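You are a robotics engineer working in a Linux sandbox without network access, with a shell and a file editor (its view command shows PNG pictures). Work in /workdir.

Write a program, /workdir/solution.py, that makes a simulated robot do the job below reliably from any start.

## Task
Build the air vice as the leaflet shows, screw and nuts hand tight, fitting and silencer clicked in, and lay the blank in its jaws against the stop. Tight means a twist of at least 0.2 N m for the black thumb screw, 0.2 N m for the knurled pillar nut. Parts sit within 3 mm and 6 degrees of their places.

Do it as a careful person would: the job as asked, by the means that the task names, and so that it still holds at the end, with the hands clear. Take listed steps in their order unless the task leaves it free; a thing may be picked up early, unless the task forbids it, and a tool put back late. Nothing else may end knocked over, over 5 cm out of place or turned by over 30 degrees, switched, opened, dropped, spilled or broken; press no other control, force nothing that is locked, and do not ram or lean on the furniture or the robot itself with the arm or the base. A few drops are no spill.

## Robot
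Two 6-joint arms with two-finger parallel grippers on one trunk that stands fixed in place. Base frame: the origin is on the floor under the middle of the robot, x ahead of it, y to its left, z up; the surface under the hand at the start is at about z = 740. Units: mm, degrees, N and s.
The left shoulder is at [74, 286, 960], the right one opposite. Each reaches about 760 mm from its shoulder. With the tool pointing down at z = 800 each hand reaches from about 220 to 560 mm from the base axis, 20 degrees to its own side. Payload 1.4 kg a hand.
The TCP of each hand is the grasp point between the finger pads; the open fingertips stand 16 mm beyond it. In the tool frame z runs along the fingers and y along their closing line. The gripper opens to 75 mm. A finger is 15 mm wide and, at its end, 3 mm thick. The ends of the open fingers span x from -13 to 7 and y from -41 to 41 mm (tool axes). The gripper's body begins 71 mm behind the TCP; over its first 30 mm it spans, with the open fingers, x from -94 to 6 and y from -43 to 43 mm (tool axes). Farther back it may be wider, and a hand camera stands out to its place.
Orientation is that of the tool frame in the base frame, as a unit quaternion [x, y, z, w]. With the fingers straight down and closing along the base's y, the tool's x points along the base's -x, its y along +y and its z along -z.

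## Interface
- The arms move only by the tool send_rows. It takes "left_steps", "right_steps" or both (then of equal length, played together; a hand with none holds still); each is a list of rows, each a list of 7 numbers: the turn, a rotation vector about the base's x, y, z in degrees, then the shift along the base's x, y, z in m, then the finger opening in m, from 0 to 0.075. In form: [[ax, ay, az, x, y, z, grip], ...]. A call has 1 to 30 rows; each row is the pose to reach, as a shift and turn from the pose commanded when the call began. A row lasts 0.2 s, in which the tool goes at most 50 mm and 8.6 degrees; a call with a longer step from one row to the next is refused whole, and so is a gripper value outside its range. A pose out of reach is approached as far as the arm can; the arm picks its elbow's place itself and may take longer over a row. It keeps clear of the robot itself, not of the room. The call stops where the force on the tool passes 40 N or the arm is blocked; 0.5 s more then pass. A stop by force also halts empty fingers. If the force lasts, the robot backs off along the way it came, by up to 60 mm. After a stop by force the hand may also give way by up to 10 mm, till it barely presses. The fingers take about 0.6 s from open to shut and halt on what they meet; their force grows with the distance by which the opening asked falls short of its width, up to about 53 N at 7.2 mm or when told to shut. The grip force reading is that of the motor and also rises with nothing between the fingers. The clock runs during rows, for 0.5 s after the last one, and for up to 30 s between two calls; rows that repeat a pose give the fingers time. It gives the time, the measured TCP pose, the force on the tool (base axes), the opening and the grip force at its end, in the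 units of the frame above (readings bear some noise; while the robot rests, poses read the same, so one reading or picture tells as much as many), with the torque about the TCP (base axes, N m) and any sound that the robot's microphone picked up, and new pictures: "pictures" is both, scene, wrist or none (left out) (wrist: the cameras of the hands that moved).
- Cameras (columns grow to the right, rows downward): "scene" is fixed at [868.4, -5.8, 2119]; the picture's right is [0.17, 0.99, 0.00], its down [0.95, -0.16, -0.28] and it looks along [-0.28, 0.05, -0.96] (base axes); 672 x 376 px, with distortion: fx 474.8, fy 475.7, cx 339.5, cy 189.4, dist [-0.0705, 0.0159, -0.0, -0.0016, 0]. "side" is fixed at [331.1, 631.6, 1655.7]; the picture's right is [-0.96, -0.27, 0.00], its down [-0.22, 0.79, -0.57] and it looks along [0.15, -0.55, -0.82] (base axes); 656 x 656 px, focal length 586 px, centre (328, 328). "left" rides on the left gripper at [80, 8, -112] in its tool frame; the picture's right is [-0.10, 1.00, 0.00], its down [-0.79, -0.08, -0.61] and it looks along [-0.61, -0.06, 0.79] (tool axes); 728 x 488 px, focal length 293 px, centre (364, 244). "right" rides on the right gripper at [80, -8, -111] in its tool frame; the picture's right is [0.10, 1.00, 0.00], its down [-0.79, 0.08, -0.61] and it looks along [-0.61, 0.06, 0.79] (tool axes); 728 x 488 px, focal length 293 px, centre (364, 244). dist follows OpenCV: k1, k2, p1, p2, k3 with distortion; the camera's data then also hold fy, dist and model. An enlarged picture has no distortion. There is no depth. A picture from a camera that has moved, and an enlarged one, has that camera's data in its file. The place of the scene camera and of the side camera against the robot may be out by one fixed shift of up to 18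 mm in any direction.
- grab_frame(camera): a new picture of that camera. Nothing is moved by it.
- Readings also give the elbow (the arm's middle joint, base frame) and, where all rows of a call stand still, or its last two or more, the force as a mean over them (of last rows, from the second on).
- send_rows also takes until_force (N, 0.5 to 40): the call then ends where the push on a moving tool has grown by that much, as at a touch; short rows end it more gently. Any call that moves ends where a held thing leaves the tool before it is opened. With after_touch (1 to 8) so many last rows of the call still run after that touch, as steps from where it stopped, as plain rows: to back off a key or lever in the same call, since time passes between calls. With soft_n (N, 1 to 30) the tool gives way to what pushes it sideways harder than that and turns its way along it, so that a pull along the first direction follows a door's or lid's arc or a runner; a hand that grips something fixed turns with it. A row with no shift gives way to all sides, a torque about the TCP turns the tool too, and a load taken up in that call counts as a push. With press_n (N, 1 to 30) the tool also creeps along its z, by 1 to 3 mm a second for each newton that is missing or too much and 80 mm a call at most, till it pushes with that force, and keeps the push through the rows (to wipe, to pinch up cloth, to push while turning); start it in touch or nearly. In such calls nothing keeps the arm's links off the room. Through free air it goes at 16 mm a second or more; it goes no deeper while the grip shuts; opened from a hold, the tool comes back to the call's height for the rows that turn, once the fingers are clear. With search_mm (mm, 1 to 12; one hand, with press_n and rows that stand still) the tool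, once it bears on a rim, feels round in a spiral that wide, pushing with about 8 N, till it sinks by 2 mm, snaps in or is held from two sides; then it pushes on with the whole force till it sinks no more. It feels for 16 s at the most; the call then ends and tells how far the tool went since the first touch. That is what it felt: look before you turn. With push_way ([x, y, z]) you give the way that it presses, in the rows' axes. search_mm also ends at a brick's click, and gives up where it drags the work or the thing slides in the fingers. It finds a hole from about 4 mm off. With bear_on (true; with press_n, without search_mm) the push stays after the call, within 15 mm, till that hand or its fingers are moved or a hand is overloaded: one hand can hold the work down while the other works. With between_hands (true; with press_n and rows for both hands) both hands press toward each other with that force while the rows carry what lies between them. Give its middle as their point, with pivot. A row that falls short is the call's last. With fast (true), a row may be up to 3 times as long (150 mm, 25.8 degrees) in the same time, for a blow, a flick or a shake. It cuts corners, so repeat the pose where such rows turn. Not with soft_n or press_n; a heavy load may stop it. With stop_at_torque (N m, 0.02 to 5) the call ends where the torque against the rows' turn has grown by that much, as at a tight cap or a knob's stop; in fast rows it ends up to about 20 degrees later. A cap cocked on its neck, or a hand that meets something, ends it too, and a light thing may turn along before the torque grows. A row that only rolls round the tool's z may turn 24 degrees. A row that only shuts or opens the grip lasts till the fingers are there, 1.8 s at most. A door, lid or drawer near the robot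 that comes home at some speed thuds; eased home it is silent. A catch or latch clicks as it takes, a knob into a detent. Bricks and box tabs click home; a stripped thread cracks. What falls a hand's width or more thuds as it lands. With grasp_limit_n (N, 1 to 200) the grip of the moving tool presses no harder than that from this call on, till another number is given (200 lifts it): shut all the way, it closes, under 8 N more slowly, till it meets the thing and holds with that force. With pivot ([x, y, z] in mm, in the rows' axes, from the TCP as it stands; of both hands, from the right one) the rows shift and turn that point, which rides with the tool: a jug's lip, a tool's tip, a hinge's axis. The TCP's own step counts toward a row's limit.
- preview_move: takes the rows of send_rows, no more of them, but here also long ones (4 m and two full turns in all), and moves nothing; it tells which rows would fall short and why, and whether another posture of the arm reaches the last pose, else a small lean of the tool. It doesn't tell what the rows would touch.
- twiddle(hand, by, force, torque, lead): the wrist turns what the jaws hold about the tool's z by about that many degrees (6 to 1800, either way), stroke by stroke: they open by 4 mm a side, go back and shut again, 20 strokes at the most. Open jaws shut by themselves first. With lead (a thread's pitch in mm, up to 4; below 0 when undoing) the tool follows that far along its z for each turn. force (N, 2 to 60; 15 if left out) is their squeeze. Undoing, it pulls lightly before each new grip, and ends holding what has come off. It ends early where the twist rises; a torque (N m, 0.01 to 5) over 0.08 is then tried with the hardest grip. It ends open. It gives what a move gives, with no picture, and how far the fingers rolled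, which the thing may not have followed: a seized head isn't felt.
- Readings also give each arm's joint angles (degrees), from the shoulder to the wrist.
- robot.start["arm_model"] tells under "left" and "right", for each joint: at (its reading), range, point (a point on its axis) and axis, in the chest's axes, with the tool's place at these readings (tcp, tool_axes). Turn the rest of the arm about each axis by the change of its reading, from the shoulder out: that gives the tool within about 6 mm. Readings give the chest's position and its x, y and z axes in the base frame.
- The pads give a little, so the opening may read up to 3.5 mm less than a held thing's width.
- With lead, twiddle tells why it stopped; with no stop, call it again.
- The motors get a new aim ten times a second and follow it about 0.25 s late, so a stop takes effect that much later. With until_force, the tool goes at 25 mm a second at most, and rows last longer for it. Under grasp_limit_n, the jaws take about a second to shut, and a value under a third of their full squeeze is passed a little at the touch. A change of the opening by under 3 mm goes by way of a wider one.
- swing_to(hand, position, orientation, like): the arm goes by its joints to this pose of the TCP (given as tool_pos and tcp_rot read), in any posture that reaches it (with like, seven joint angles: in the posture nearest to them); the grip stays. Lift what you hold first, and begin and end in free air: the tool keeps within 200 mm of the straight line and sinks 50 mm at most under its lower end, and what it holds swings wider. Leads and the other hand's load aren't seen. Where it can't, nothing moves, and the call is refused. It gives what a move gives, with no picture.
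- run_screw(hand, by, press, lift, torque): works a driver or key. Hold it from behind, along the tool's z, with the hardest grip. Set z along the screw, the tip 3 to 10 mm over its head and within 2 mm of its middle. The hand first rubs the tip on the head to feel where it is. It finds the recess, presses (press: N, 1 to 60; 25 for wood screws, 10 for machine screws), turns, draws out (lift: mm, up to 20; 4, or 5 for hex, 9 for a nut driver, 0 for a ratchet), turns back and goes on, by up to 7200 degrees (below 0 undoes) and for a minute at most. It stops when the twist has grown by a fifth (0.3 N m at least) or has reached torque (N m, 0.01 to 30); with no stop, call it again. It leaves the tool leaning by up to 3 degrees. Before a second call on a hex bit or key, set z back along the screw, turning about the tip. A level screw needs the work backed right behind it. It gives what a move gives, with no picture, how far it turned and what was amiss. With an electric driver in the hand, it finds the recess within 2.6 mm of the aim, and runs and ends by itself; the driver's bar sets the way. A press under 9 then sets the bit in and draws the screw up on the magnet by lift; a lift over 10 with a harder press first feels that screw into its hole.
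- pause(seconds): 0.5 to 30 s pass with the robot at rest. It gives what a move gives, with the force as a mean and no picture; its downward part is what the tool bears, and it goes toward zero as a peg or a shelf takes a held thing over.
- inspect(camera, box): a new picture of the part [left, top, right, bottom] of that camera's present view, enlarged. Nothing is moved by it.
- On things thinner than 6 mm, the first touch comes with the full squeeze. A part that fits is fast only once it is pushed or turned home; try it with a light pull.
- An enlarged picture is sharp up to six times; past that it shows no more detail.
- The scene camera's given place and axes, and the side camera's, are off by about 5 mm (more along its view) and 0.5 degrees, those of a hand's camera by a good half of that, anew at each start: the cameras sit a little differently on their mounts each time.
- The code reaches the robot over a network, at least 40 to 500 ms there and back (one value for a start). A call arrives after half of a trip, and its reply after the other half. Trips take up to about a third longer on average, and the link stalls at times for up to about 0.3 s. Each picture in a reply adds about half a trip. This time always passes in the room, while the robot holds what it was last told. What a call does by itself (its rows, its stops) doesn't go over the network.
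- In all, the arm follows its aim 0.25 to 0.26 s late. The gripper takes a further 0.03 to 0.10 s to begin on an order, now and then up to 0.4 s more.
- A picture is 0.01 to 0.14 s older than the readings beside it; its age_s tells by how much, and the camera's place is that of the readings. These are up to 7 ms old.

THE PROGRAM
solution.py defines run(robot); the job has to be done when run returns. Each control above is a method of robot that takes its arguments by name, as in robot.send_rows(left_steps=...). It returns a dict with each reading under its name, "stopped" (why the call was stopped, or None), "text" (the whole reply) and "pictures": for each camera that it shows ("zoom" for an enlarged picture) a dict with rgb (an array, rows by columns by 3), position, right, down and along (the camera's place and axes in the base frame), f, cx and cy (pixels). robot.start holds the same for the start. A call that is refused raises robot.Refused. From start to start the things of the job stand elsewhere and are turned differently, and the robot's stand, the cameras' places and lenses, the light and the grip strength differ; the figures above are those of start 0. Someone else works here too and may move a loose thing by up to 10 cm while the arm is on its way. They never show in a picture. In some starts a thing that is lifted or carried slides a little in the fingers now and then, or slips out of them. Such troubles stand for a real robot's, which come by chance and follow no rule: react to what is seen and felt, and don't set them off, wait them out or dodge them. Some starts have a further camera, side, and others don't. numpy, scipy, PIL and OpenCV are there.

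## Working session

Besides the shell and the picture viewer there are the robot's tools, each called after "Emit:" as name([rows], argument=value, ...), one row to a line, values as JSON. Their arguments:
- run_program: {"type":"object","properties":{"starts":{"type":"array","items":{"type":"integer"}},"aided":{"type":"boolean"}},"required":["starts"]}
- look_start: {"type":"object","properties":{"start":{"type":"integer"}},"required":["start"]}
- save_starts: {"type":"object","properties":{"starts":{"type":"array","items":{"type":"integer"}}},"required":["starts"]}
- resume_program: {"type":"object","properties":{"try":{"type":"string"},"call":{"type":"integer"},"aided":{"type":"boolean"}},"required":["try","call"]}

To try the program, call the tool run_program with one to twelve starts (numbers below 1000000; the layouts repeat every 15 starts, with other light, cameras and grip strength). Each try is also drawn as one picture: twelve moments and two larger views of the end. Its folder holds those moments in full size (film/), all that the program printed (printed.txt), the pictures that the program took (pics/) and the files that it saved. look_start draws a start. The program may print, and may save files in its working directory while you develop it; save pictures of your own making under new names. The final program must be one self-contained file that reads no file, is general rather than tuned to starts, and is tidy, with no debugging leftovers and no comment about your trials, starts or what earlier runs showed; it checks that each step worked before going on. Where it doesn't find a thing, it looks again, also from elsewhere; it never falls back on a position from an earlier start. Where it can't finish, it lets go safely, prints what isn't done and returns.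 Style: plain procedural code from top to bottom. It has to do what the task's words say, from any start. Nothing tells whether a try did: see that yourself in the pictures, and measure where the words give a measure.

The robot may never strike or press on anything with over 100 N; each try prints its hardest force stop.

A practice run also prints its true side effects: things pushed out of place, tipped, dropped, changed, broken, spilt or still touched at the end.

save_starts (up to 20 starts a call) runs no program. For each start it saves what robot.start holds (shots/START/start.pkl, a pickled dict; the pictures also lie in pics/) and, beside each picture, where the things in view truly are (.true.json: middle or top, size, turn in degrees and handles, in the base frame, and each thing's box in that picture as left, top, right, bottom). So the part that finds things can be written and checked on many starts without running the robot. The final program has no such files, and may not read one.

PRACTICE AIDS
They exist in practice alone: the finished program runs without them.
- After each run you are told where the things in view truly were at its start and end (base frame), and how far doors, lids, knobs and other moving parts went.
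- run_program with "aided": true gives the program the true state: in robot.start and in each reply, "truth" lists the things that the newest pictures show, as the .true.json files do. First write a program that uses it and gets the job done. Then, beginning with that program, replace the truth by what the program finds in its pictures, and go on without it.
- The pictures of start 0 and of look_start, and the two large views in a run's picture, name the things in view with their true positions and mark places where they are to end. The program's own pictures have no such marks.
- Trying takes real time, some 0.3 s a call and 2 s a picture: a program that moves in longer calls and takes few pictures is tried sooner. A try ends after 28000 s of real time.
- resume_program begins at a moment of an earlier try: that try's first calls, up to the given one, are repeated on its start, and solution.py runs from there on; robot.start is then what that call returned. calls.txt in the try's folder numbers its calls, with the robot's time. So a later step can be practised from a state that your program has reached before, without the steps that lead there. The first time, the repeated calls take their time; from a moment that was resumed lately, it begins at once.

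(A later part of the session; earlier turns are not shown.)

```bash
cd /workdir; W=120 dev/G 039_start3 35 300 bear height vice bearings CHECK alight site peck
```

```text
41 plan soft left pick 0.78 direct 1.12 0.00 via 1000.00 tilt 20.23 J3 60.41
43 closely soft 0.80 397 [-2.12 0.07 1.13 0.5 0.97 -0.16]
45 gripped 11.30 [1.2 -0.12 -0.51 -0.26 0.08 -0.06]
49 held soft 0.77 234 [-1.04 -0.37 0.84 -0.79 -0.12 0.08]
52 plan soft left pick 2.53 direct 2000.00 0.00 via 4.36 tilt 50.69 J3 48.34
54 closely soft 0.82 502 [-1.07 2.1 1.46 1.16 0.08 0.16]
56 gripped 55.40 [0.41 -0.05 -0.41 0.02 -0.02 -0.09]
60 held soft 0.78 429 [-0.29 -0.03 -0.48 0.11 -0.1 -0.12]
63 nudge keeper left 17.59 [-7. -60. 0.] [22. 89. 38. -10. 16. 83.] 65.00 [4. 33. 5.]
66 closely keeper 0.82 305 [1.77 -0.77 1.48 0.76 -0.47 -0.12]
68 nudged [-9.64 -50.18 -1.99] [3.4 2.4 0.5]
71 closely keeper 0.80 325 [0.89 -8.56 0.53 -0.23 -0.3 5.03]
71 plan keeper left pick 0.19 direct 0.40 0.00 via 1000.00 tilt 30.09 J3 76.86
73 closely keeper 0.94 375 [0.49 0.37 -0.41 0.59 0.75 -0.15]
75 gripped 47.40 [-0.29 0.55 -0.2 0.18 -0.03 -0.04]
78 held keeper 0.93 363 [-0.1 -0.07 -0.12 0.52 -0.13 0.35]
81 nudge keeper left 3.70 [-54. 2. 0.] [19. 91. 32. -8. 3. -74.] 65.00 [33. -1. 5.]
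83 closely keeper 0.76 322 [-0.97 3.31 2.04 0.36 0.2 -0.14]
85 nudged [-53.69 -0. -0.77] [1.6 -1. 1.4]
88 closely keeper 0.79 365 [-16.26 -0.79 0.14 -0.72 0.19 -2.91]
88 plan keeper left pick 3.07 direct 8.39 1.60 via 6.43 tilt 50.10 J3 48.20
90 closely keeper 0.87 311 [1.46 -1.88 1.07 0.73 0.27 0.35]
92 gripped 35.40 [-0.69 -0.34 -0.18 -0.07 -0.22 -0.03]
95 held keeper 0.95 189 [1.83 -0.8 3.61 1.45 8.65 0.95]
99 plan keeper left pick 0.17 direct 1.60 1.60 via 1000.00 tilt 30.00 J3 97.59
101 closely keeper 0.93 286 [0.52 7.02 -0.78 -0.04 0.79 2.2]
103 gripped 47.40 [-0.7 -1.19 -0.19 -0.04 -0.06 0.14]
108 held keeper 0.87 367 [0.17 0.03 -0.77 -0.33 -0.51 0.24]
```

```bash
cd /workdir; ls; wc -l dev/s*.py
```

```text
__pycache__
bak
dev
devsol.py
fallback.py
mont.py
pics
runs
shots
solution.py
start0
v
   190 dev/s1_geom.py
    57 dev/s2_shapes.py
   250 dev/s3_vision.py
    84 dev/s4_arm.py
   227 dev/s5_find.py
   248 dev/s6_move.py
   283 dev/s7_look.py
   194 dev/s8_plan.py
   522 dev/s9_work.py
  2055 total
```

```bash
cd /workdir; cat dev/s9_work.py
```

```text
# ---------------------------------------------------------------- taking and putting

WEIGHTS = dict(fixed=2.0, slider=1.5, cylinder=3.0, blank=2.0, keeper=1.0, soft=0.6, screw=0.4, nut=0.4)  # N
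CLICKING, THREADED = ("silencer", "fitting"), ("screw", "nut")


def forget(world, thing):
    world.things[:] = [other for other in world.things if other is not thing]


def loose_parts(world):
    return [thing for thing in world.things if thing["kind"] in PINCHES and not thing.get("home")]


def set_grip(world, arm, *openings):
    drive(world, arm, [joint_angles(arm, arm.sent)[0]] * len(openings), np.array(openings, float))


def look_closely(world, arm, thing, stray=10, skew=12):
    """Corrects the hand's height and the place of a resting thing, which may be some mm and degrees off. Gives its motion."""
    thing["suspect"], upright, height = True, abs(thing["T"][2, 2]) > 0.9998, 2 + 2 * stretch(arm.angles)
    for mm, turn, tries, least in ((3.5, 2, 12, 0.55), (stray, skew, 100, 0.6)):
        view, tip = hand_view(world, arm, around(thing, 3 * mm + 5)), 0.4 if upright else 3 + turn / 2
        result = search([thing], [view], solids(world, thing), spread((mm, mm, height), (tip, tip, turn)), middle(thing), tries)
        trace("closely", thing["kind"], result["support"], result["count"], pose_twist(result["X"], middle(thing)) * DEG)
        trace_view("closely", view, moved([thing], result["X"]), solids(world, thing))
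        if result["support"] > least:
            level = pose(p=-UP * pose_twist(result["X"], middle(thing))[2])
            arm.local, thing["T"] = level @ arm.local, level @ result["X"] @ thing["T"]
            return level @ result["X"]
    raise Trouble("the %s is not where it was" % thing["kind"])


def pick_up(world, pick):
    """Takes a thing up. Tells whether it has, or has found it so far off that the grasp must be chosen anew."""
    arm, thing, points = pick.arm, pick.thing, hand_points(pick.width, pick.opening)
    use(world, arm)
    arm.failures.append(pick.T)
    height = np.clip(lift_needed(widened(height_map(world), 12), pick.T, points[points[:, 2] > 10]), 5, 35) + 12
    travel(world, arm, shifted(pick.T, (height + 20) * UP), OPEN)
    goal = look_closely(world, arm, thing) @ pick.T
    if np.linalg.norm((goal - pick.T) * (60, 60, 60, 1)) > 16:
        arm.failures.pop()
        return False
    rolls = thing["kind"] in ROUND and abs(thing["T"][2, 2]) < 0.5
    goal = shifted(goal, UP * (np.clip(lift_needed(height_map(world, thing) + 1.5, goal, points), 0, 4) - 2 * rolls))
    down = reaching(arm, [shifted(goal, UP * z) for z in np.arange(height, 12, -7)])
    alight(world, arm, goal, [*straight(arm, shifted(goal, UP * height), 20), *down], pick.opening, free=False)
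    if (hand(arm) - goal)[2, 3] > 5:
        raise Trouble("the fingers have landed on something beside the %s" % thing["kind"])
    set_grip(world, arm, pick.width + 1, 0, 0)
    trace("gripped", arm.opening, pose_twist(inv(goal) @ hand(arm), PAD) * DEG)
    if arm.opening < pick.width - 4:
        set_grip(world, arm, pick.opening)
        raise Trouble("the fingers missed the %s" % thing["kind"])
    forget(world, thing)
    arm.held, thing["in_hand"] = thing, inv(hand(arm)) @ thing["T"]
    thing["in_hand"][1, 3] = (inv(goal) @ thing["T"])[1, 3]
    if pick.rough and arm.opening < pick.width + 3:
        square = nearest_alike(thing["kind"], inv(pick.G), thing["in_hand"]) @ inv(thing["in_hand"])
        thing["in_hand"] = about(square[:3, :3], PAD) @ thing["in_hand"]
    arm.load = np.r_[UP * WEIGHTS.get(thing["kind"], 0.2), 0, 0, 0]
    glide(world, arm, shifted(hand(arm), 20 * UP), 7)
    arm.failures.pop()
    return True


def sight_held(world, arm, target):
    """Measures how the held thing sits in the hand, and both against the vice if it is to go there."""
    thing, others = arm.held, solids(world, arm.held)
    views = [hand_view(world, arm, np.vstack([around(thing, 8), apply(target.T, UP * target.entry)]))]
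    if target.final:
        before = world.base["T"]
        views.append(find_vice(world, arm, views[0]))
        target.T = world.base["T"] @ inv(before) @ target.T
        others = solids(world, thing)
    elif target.entry:
        rack = of_kind(world.things, "rack")
        result = search(rack, [hand_view(world, arm), views[0]], solids(world, *rack), spread((3, 3, 1), (0.3, 0.3, 0.7)), target.T[:3, 3], 6)
        trace("rack", result["support"], result["count"], pose_twist(result["X"], target.T[:3, 3]) * DEG)
        if result["support"] > 0.5:
            arm.local = inv(result["X"]) @ arm.local
            views[0]["T"], others = hand(arm) @ arm.camera, solids(world, thing)
    T = hand(arm)
    for mm, degrees, tries in (((2.5, 0.8, 2.5), (1.5, 4, 1.5), 12), ((5, 3, 5), (10, 18, 20), 150)):
        result = search([thing], views, others, spread(mm, degrees, T[:3, :3]), apply(T, PAD), tries)
        trace("held", thing["kind"], result["support"], result["count"], pose_twist(inv(T) @ result["X"] @ T, PAD) * DEG)
        for view in views:
            trace_view("held", view, moved([thing], result["X"]) + vice(world), hand_shapes(arm))
        if result["support"] > (0.62 if tries < 100 else 0.45):
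            thing["T"] = result["X"] @ thing["T"]
            thing.update(in_hand=inv(T) @ thing["T"], suspect=False)
            return
    raise Trouble("the %s is not to be seen in the hand" % thing["kind"])


def hand_for(arm, T):
    """The tool pose that puts the held thing at T."""
    return T @ inv(arm.held["in_hand"])


def nearest_alike(kind, T, near):
    """Of the poses that look like T, the one nearest to another."""
    if kind in ROUND:
        T = min((T @ S for S in symmetries(kind)[::36]), key=lambda A: -A[:3, 2] @ near[:3, 2])
        return pose(turn_onto(near[:3, 2], T[:3, 2]) @ near[:3, :3], T[:3, 3])
    return max(T @ symmetries(kind), key=lambda A: np.trace(A[:3, :3].T @ near[:3, :3]))


def choose_site(world, arm, sites, width):
    """The best site for the held thing, turned to the best of its symmetries."""
    kind, maps, best = arm.held["kind"], clearance_maps(world, None), None
    for final in (True, False):
        some = [s for s in sites if s.final == final]
        if some:
            alike = np.array([s.T for s in some])[:, None] @ symmetries(kind)
            costs, levels = pose_costs(arm, maps, hand_for(arm, alike), width, some[0].give + 2)
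            costs = costs * (1 + final) + [[s.cost] for s in some]
            i = np.unravel_index(costs.argmin(), costs.shape)
            if best is None or costs[i] < best.cost:
                best = SimpleNamespace(**dict(vars(some[i[0]]), T=alike[i], cost=costs[i], gap=CLEARANCES[levels[i]][0]))
    trace("site", best.final, best.cost, best.T[:3, 3].round(), "gap", best.gap)
    return best


def height_over(arm, goal):
    """How far the tool truly is above goal."""
    return (hand(arm) - goal)[2, 3] + FLEX * max(arm.force[2] + arm.load[2], 0)


def bear_down(world, arm, goal, push, rock=0.0):
    """Goes down toward goal with a push (N), rocking the held thing by some degrees."""
    drop, foot = (hand(arm) - goal)[2, 3], apply(goal, arm.held["in_hand"][:3, 3] if arm.held else PAD)
    shares = np.linspace(0, 1, 13 if rock else int(abs(drop) / 4) + 3)[1:]
    swings = np.radians(rock) * np.sin(np.pi * shares) * np.array([np.cos(12 * shares), np.sin(12 * shares), 0 * shares])
    poses = [shifted(about(rot(swing), foot) @ goal, UP * drop * (1 - share) ** 2) for share, swing in zip(shares, swings.T)]
    path = reaching(arm, poses)
    end = at_rest(arm, path[-1]) + strain(arm, path[-1], np.r_[-push * UP, 0, 0, 0])
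    drive(world, arm, along(arm, path, push) + [end])
    trace("  bear", push, rock, (hand(arm) - goal)[:3, 3].round(1), arm.force)


def lower(world, arm, goal, entry):
    """Lowers the held thing from the mouth of its seat, `entry` above goal. Gives how far above goal it ends."""
    height, stalls = height_over(arm, goal), 0
    while height > 1 and not world.clicked and stalls < (1 if height > entry - 1 else 3):
        stride = 5 if height > entry - 3 or stalls else 14
        bear_down(world, arm, shifted(goal, UP * max(height - stride, -1)), 1 + 2 * stalls, 1.5 * stalls)
        before, height = height, height_over(arm, goal)
        stalls = 0 if height < before - 2 else stalls + 1
        trace("  height", height, "of", entry)
    return height


def let_go(world, arm, opening):
    """Takes the strain off the held thing, unless that might unclip it, opens the fingers and draws the hand up."""
    thing, T = arm.held, hand(arm)
    T = shifted(T, UP * height_over(arm, T))
    angles = readings_for(arm, T)[0]
    laden = at_rest(arm, angles)
    arm.held, arm.load, thing["T"] = None, np.zeros(6), T @ thing["in_hand"]
    world.things.append(thing)
    if world.clicked:
        set_grip(world, arm, opening, opening)
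    else:
        drive(world, arm, [laden] + [at_rest(arm, angles)] * 3, np.array([0, 0, opening, opening]))
    glide(world, arm, shifted(T, UP * 40), 9)


def put_down(world, arm, target, width):
    """Sets the held thing in its site, feeling for it in a widening spiral, and lets go."""
    thing, opening = arm.held, min(width + 2 * target.gap, OPEN)
    against, clicks = world.base["T"][:3, :3] @ target.against, target.final and thing["kind"] in CLICKING
    drift, world.clicked = np.zeros(3), False
    for attempt in range(20):
        hover = shifted(hand_for(arm, target.T), UP * (target.entry + 10) - against * 6)
        if attempt == 0:
            travel(world, arm, hover)
        elif attempt % 4 == 0:
            alight(world, arm, hover, straight(arm, shifted(hover, against * 6), 8))
        if attempt % 4 == 0:
            sight_held(world, arm, target)
            target.T = nearest_alike(thing["kind"], target.T, thing["T"])
        goal = hand_for(arm, target.T)
        early = 0 if clicks else max(lift_needed(widened(height_map(world), 2) + 1.5, goal, hand_points(width, opening)), 0)
        goal = shifted(goal, rz(137.5 * attempt)[:, 0] * 0.45 * np.sqrt(attempt) + UP * early + against * 1.5)
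        entry = max(target.entry - early, 0)
        out = straight(arm, shifted(goal, UP * entry), 8) if height_over(arm, goal) < entry - 4 else ()
        alight(world, arm, shifted(goal, UP * (entry - 2) - drift), out, free=False, start=UP * 10 - against * 4)
        drift += 0.4 * ((np.diag([1, 1, 0]) - np.outer(against, against)) @ (hand(arm) - goal)[:3, 3]).clip(-2, 2)
        trace("peck", attempt, (inv(world.base["T"]) @ (hand(arm) @ thing["in_hand"] - target.T))[:3, 3].round(1), "early", early)
        if entry < 3 or lower(world, arm, goal, entry) < min(3.5, entry - 2.5) or world.clicked:
            break
    else:
        raise Trouble("the %s does not go into its place" % thing["kind"])
    if not target.entry and height_over(arm, goal) < -1:
        bear_down(world, arm, shifted(goal, -5 * UP), 0)
    for push in (4, 8, 12) if clicks else ():
        if not world.clicked:
            bear_down(world, arm, goal, push, 1)
    let_go(world, arm, opening)
    thing["T"] = settled(thing["kind"], target.T) if thing["kind"] in ROUND and not target.entry else target.T


def clear_way(world, thing):
    """Puts aside the loose parts that stand between a far thing and the nearer shoulder."""
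    shoulder = min((arm.shoulder for arm in world.arms), key=lambda shoulder: np.linalg.norm(shoulder - middle(thing)))
    way = unit((shoulder - middle(thing)) * (1, 1, 0))

    def in_way(point, margin):
        return 0 < (point - middle(thing)) @ way < 200 + margin and abs(np.cross(point - middle(thing), way)[2]) < 60 + margin

    for other in sorted(loose_parts(world), key=lambda other: np.linalg.norm(shoulder - middle(other))):
        if other is not thing and in_way(middle(other), SHAPES[other["kind"]]["radius"]):
            sites = [s for s in stopovers(world, other, False) if not in_way(s.T[:3, 3], SHAPES[other["kind"]]["radius"] + 30)]
            if sites:
                pick = plan(world, other, min(sites, key=lambda s: abs(np.linalg.norm(shoulder - s.T[:3, 3]) - 450)))
                if pick.total < NEVER and pick_up(world, pick):
                    put_down(world, pick.arm, choose_site(world, pick.arm, sites, pick.width), pick.width)


def nudges(world, thing, maps):
    """The free shifts of a thing square to its sides, each with how hard the thing is to pinch afterwards."""
    corners, centre = apply(thing["T"], SHAPES[thing["kind"]]["corners"]), middle(thing)
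    blocked = (maps[3] > corners[:, 2].min() + 4) | (footprint(world.table) == 0)
    turn = cv2.minAreaRect(np.float32(corners[:, :2]))[2]
    moves = [rz(turn + way)[:, 0] * length for way in range(0, 360, 90) for length in (12, 25, 45)]
    moves = [move for move in moves if not (blocked & footprint(np.vstack([corners + unit(move) * 8, corners + move]))).any()]
    if not moves:
        return []
    ends = [shifted(about(rz(skew), centre) @ thing["T"], move) for move in moves for skew in (0, -20, 20, 40)]
    later = grasp_costs(world, maps, thing["kind"], ends, grasps(thing["kind"]), 4.0).min((0, 2)).reshape(-1, 4) + (0, 4, 4, 8)
    return [(move, min(*costs, 15) + min(np.linalg.norm(centre + move - arm.shoulder) for arm in world.arms) / 2)
            for costs, move in zip(later, moves)]


def best_nudge(world, thing):
    """The cost, the arm, the tool pose beside a thing and the shift from there that push it to an easier place."""
    maps, beside = clearance_maps(world, thing), clearance_maps(world, None)
    corners, centre, choices = apply(thing["T"], SHAPES[thing["kind"]]["corners"]), middle(thing), []
    foot, top = corners[:, 2].min(), corners[:, 2].max()
    for (move, later), arm in itertools.product(nudges(world, thing, maps), world.arms):
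        turns = np.array([rz(bearing(arm, centre) + turn) @ ry(-tilt) @ DOWN @ rz(roll)
                          for turn in range(-30, 31, 15) for tilt in (20, 35, *range(45, 71, 5)) for roll in range(-90, 91, 15)])
        tips = np.array([pose(R, UP * (np.abs(R[2, :2]) @ (6, 2.7)) - R @ (0, 0, 16)) for R in turns])
        for z, gap in itertools.product({foot + 2, top - 8, top - 4}, (9, 15, 22)):
            start = centre - unit(move) * (gap + ((centre - corners) @ unit(move)).max())
            poses, shift = pose(p=(*start[:2], z)) @ tips, move + unit(move) * gap
            costs = np.max([pose_costs(arm, maps if share else beside, pose(p=shift * share) @ poses, 0, 2.0)[0]
                            for share in np.linspace(0, 1, 5)], axis=0)
            choices.append((costs.min() + later + (z - foot) / 8 + 10 / (top - z), arm, poses[costs.argmin()], shift))
    return min(choices, key=lambda choice: choice[0], default=(NEVER, None, None, None))


def nudge(world, thing):
    """Pushes a thing that can't be pinched where it lies to a better place, with shut fingers. Tells whether it can."""
    clear_way(world, thing)
    cost, arm, T, shift = best_nudge(world, thing)
    if cost >= NEVER:
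        return False
    trace("nudge", thing["kind"], arm.name, cost - np.linalg.norm(middle(thing) - arm.shoulder) / 2, shift.round(), readings_for(arm, T)[0].round(), 180 - lean(T), (apply(T, (0, 0, 16)) - middle(thing)).round())
    use(world, arm)
    travel(world, arm, shifted(T, UP * (np.ptp(around(thing, 0)[:, 2]) + 20)), 0)
    T = look_closely(world, arm, thing) @ T
    descend(world, arm, T)
    path = straight(arm, shifted(T, shift), 6)
    drive(world, arm, along(arm, [arm.angles, *path, path[-1]], 2.5))
    trace("nudged", (hand(arm) - T)[:3, 3], arm.force)
    thing["T"] = shifted(thing["T"], (hand(arm) - T)[:3, 3] * (0.7, 0.7, 0))
    drive(world, arm, [at_rest(arm, arm.angles)])
    glide(world, arm, shifted(hand(arm), UP * 50), 8)
    look_closely(world, arm, thing, 14, 25)
    return True


# ---------------------------------------------------------------- screwing

THREAD, PITCH = 7.5, 1.25
SEATED, TIGHT = 0.13, 0.5  # N m; the second leaves room for the joints' friction in the reading


def best_stroke(world, thing):
    """The arm, the tool poses and the opening of the longest easy stroke about the thing's head, clockwise."""
    point, _, width, _, _ = PINCHES[thing["kind"]][0]
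    maps, head, best = clearance_maps(world, thing), apply(thing["T"], point), None
    body = np.array([point for point in hand_points(width, width + 18) if point[2] < -40])
    for arm, tilt in itertools.product(world.arms, range(0, 56, 5)):
        turns = [rz(bearing(arm, head) + turn) @ ry(-tilt) @ DOWN for turn in range(110, -111, -5)]
        poses = np.array([pose(R, head - R @ PAD * 0.6) for R in turns])
        costs, levels = pose_costs(arm, maps, poses, width, 2.0)
        costs += np.maximum(lift_needed(maps[-1], poses, body) + 10, 0) / 2
        for limit in (0.8, 1.5, 3, 6, 15):
            for first, last in np.flatnonzero(np.diff(np.r_[0, costs < limit, 0])).reshape(-1, 2):
                merit = (last - first - 1) / (limit + 4) / (1 + tilt / 60)
                if best is None or merit > best[0]:
                    best = merit, arm, poses[first:last], width + 2 * CLEARANCES[levels[first:last].min()][0]
    return best[1:]


def stroke(world, arm, poses, first, last, grip, push=0.0):
    """Goes through the poses from one index to another, which need not be whole. Gives the last readings aimed at."""
    steps = first + np.r_[eased(abs(last - first) / 3.2)[1:], 1] * (last - first)
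    path = np.transpose([np.interp(steps, range(len(poses)), joint) for joint in reaching(arm, poses).T])
    drive(world, arm, along(arm, path, push), grip)
    return path[-1]


def twist_tight(world, arm, poses, opening):
    """Twists a head with a firm grip in small steps, from the stroke's end. Gives where it stops, and whether it is tight."""
    at = max(len(poses) // 2 - 2, 0)
    note_miss(arm, stroke(world, arm, poses, len(poses) - 1, at, opening))
    set_grip(world, arm, 0, 0)
    for step in range(12):
        stroke(world, arm, poses, at, at + 0.5, 0)
        at, torque = at + 0.5, arm.moment[2]
        trace("    twist", step, torque, arm.opening)
        if torque > TIGHT or step > 1 and torque < SEATED:
            break
    set_grip(world, arm, opening, opening)
    return at, torque > TIGHT


def tighten(world, thing, seated):
    """Runs a screw or nut down its thread to the height `seated` with a light grip, and twists it tight with a firm one."""
    width, left = PINCHES[thing["kind"]][0][2], max(thing.setdefault("left", THREAD), 0)
    thing["T"] = pose(p=(*thing["T"][:2, 3], seated))
    arm, poses, opening = best_stroke(world, thing)
    trace("stroke", arm.name, len(poses) * 5 - 5, "tilt", 180 - lean(poses[0]), opening, left)
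    poses, thing["T"] = inv(thing["T"]) @ poses, shifted(thing["T"], UP * left)
    use(world, arm)
    at, last, tight, astray = len(poses) // 2, len(poses) - 1, False, False
    travel(world, arm, shifted(thing["T"] @ poses[at], UP * 30), opening)
    find_vice(world, arm)
    descend(world, arm, thing["T"] @ poses[at])
    while not tight and not astray and left > -THREAD:
        note_miss(arm, stroke(world, arm, thing["T"] @ poses, at, 0, opening))
        trace("  back", (hand(arm) - thing["T"] @ poses[0])[:3, 3].round(1), arm.moment[2])
        stroke(world, arm, thing["T"] @ poses, 0, last, width - 2.5, 1.5)
        at, left = last, left - PITCH * 5 * last / 360
        astray = np.linalg.norm((hand(arm) - thing["T"] @ poses[at])[:2, 3]) > 7
        trace("  turned", left, arm.opening, (hand(arm) - thing["T"] @ poses[at])[:3, 3].round(1), arm.moment[2], arm.force)
        thing["left"], thing["T"][2, 3] = left, seated + max(left, 0)
        if not astray and (arm.moment[2] > SEATED or left < -1):
            at, tight = twist_tight(world, arm, thing["T"] @ poses, opening)
    set_grip(world, arm, opening)
    glide(world, arm, shifted(hand(arm), UP * 40), 9)
    if not tight:
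        raise Trouble("the %s does not come tight" % thing["kind"])
    return arm


# ---------------------------------------------------------------- the job

NAMES = dict(dowel="dowel", fixed="fixed jaw", screw="thumb screw", slider="sliding jaw", keeper="keeper strip",
             cylinder="air cylinder", nut="pillar nut", soft="soft jaw", guard="rod guard", silencer="silencer",
             fitting="fitting", pin="stop pin", blank="blank")
# How far the parts that nothing centres may be from their places, along the base's axes.
PLAY = dict(slider=(1.0, 1.6), guard=(2.0, 1.8), blank=(2.0, 1.5))


def find_group(world, group):
    """Finds the vice or the rack anew in the view from above. Tells whether it is found."""
    for mm, turn in [(4, 0)] + [(45, turn) for turn in sorted(range(-60, 61, 2), key=abs)]:
        centre, prior = middle(group[0]), spread((mm, mm, 0.01), (0.01, 0.01, 1))
        result = search(moved(group, about(rz(turn), centre)), [world.top], solids(world, *group), prior, centre, 4)
        if result["support"] > 0.55:
            trace("group", group[0]["kind"], result["support"], turn, pose_twist(result["X"], centre) * DEG)
            for thing in group:
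                thing["T"] = result["X"] @ about(rz(turn), centre) @ thing["T"]
            return True
    return False


def look_again(world):
    """Clears the arms away and finds the vice, the rack and the loose things anew."""
    for arm in world.arms:
        park(world, arm)
    world.top = overview(world, "scene", world.area, 4)
    if not find_group(world, vice(world)):
        raise Trouble("the vice is not to be found")
    for rack in of_kind(world.things, "rack"):
        find_group(world, [rack])
    for thing in [thing for thing in world.things if thing["kind"] in KINDS and not thing.get("home")]:
        result = fit([thing], [world.top], solids(world, thing), spread((2, 2, 0.3), (0.3, 0.3, 2)), middle(thing), 4)
        if result["support"] > 0.65:
            thing["T"] = result["X"] @ thing["T"]
        else:
            trace("gone", thing["kind"], result["support"], middle(thing).round())
            forget(world, thing)
    find_parts(world)
    trace_view("again", world.top, world.things)
    for thing in [thing for thing in world.things if thing.get("suspect")]:
        forget(world, thing)
        if not examine(world, middle(thing), missing(world)):
            world.ghosts.append(thing)
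            find_parts(world)
    seek(world)


def sits_home(world, arms, thing, place):
    """Looks whether the thing sits at that place of the base, and notes where it is.

    It looks from where the given arms are, and from two other sides before it says no.
    """
    kind, seen = thing["kind"], False
    allowed, thing["home"] = np.array(PLAY.get(kind, (1.6, 1.6))), "left" in thing
    for arm in itertools.chain(arms, viewpoints(world, middle(thing))):
        views = [hand_view(world, arm, around(thing, 15))]
        views.append(find_vice(world, arm, views[0]))
        base = world.base["T"]
        due = dict(thing, T=nearest_alike(kind, base @ place, thing["T"]))
        depths = np.outer(np.linspace(-0.015, 0.015, 7) * (kind in ROUND), middle(due) - views[0]["T"][:3, 3]) @ base[:3, :3]
        for mm, degrees, tries in ((np.r_[allowed * 0.6, 3], 1.5, 6), ((4, 4, 12), 8, 80)):
            result = search([due], views, solids(world, thing), spread(mm, degrees, base[:3, :3]), middle(due), tries)
            off = pose_twist(inv(base) @ result["X"] @ base, apply(inv(base), middle(due)))
            turned = np.degrees(np.linalg.norm(off[3:5] if kind in ROUND else off[3:]))
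            trace("HOME?", kind, result["support"], result["count"], off * DEG)
            trace_view("home", views[0], moved([due], result["X"]), solids(world, thing))
            if result["support"] > 0.58:
                thing["T"], seen = result["X"] @ due["T"], True
                if turned < 4.5 and any((np.abs(miss[:2]) < allowed).all() and miss[2] < 1.5 for miss in off[:3] + depths):
                    thing.update(T=due["T"] if kind in ROUND else thing["T"], home=True, doubt=0.4, suspect=False)
                    return True
                break
    if not seen:
        forget(world, thing)
        raise Trouble("the %s is not to be seen at its place" % kind)
    return False


def free_hands(world):
    """Puts what the hands still hold on the table."""
    for arm in world.arms:
        if arm.held and arm.opening < 3:
            arm.held, arm.load = None, np.zeros(6)
        if arm.held:
            target = choose_site(world, arm, stopovers(world, arm.held, True), arm.opening)
            try:
                put_down(world, arm, target, arm.opening)
            except Trouble:
                if arm.held:
                    bear_down(world, arm, shifted(hand_for(arm, target.T), UP * target.entry), 1)
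                    let_go(world, arm, OPEN)


def bring(world, kind, place, things):
    """Takes one of these parts to its place, by way of others where need be. Gives the arm and the part."""
    for hop in range(10):
        goal = SimpleNamespace(**dict(vars(place), T=world.base["T"] @ place.T))
        pick = min((plan(world, thing, goal) for thing in things), key=lambda pick: pick.total)
        things = [pick.thing]
        far = kind not in ROUND and all(np.linalg.norm(middle(pick.thing) - arm.shoulder) > 670 for arm in world.arms)
        if (pick.total >= NEVER or far and pick.cost > 6 + hop) and nudge(world, pick.thing):
            continue
        if pick.total >= NEVER:
            raise Trouble("the %s is out of reach" % kind)
        if pick_up(world, pick):
            target = choose_site(world, pick.arm, pick.sites, pick.width)
            put_down(world, pick.arm, target, pick.width)
            if target.final:
                return pick.arm, pick.thing
    raise Trouble("no way is found to take the %s to its place" % kind)


def set_part(world, kind, place):
    """Gets a part of that kind to sit at its place, unless one already does, and gives it."""
    due = dict(kind=kind, T=world.base["T"] @ place.T)
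    there = [thing for thing in of_kind(world.things, kind) if np.linalg.norm((middle(thing) - middle(due))[:2]) < 20]
    arms, loose = [], of_kind(loose_parts(world), kind)
    if not there and not loose:
        there = [due]
        world.things.append(due)
    for _ in range(4):
        for thing in there:
            if thing.get("home") or sits_home(world, arms, thing, place.T) and (thing.get("clicked") or kind not in CLICKING):
                return thing
            thing["home"] = False
        arm, thing = bring(world, kind, place, there or loose)
        arms, there, thing["clicked"] = [arm], [thing], world.clicked
    raise Trouble("the %s does not sit right" % kind)


def fit_part(world, kind, place):
    """Does one step of the leaflet, going on from a new look where something goes wrong. Tells whether it is done."""
    seated = shifted(place.T, -UP * THREAD)
    for attempt in range(9):
        try:
            if attempt:
                free_hands(world)
                look_again(world)
            thing = set_part(world, kind, place)
            if kind in THREADED:
                arm = tighten(world, thing, TABLE + seated[2, 3])
                if thing["left"] > 0.8 and not sits_home(world, [arm], thing, seated):
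                    raise Trouble("the %s has come tight before it is down on its seat" % kind)
            trace("DONE", kind)
            return True
        except Trouble as trouble:
            trace("TROUBLE", trouble)
            print("While fitting the %s: %s." % (NAMES[kind], trouble))
    return False


def run(robot):
    world = SimpleNamespace(robot=robot, arms=[make_arm("left", 1), make_arm("right", -1)], things=[], ghosts=[],
                            cameras={}, grasps={}, clicked=False)
    steps = list(STEPS)
    try:
        wake(world)
        while steps and fit_part(world, *steps[0]):
            del steps[0]
    except (Trouble, robot.Refused) as trouble:
        print("Stopped: %s." % trouble)
    try:
        free_hands(world)
        for arm in world.arms:
            park(world, arm)
    except (Trouble, robot.Refused) as trouble:
        print("The hands are not clear: %s." % trouble)
    print("Not done: " + ", ".join(NAMES[kind] for kind, _ in steps) if steps else "The vice is built and the blank is in its jaws.")
```

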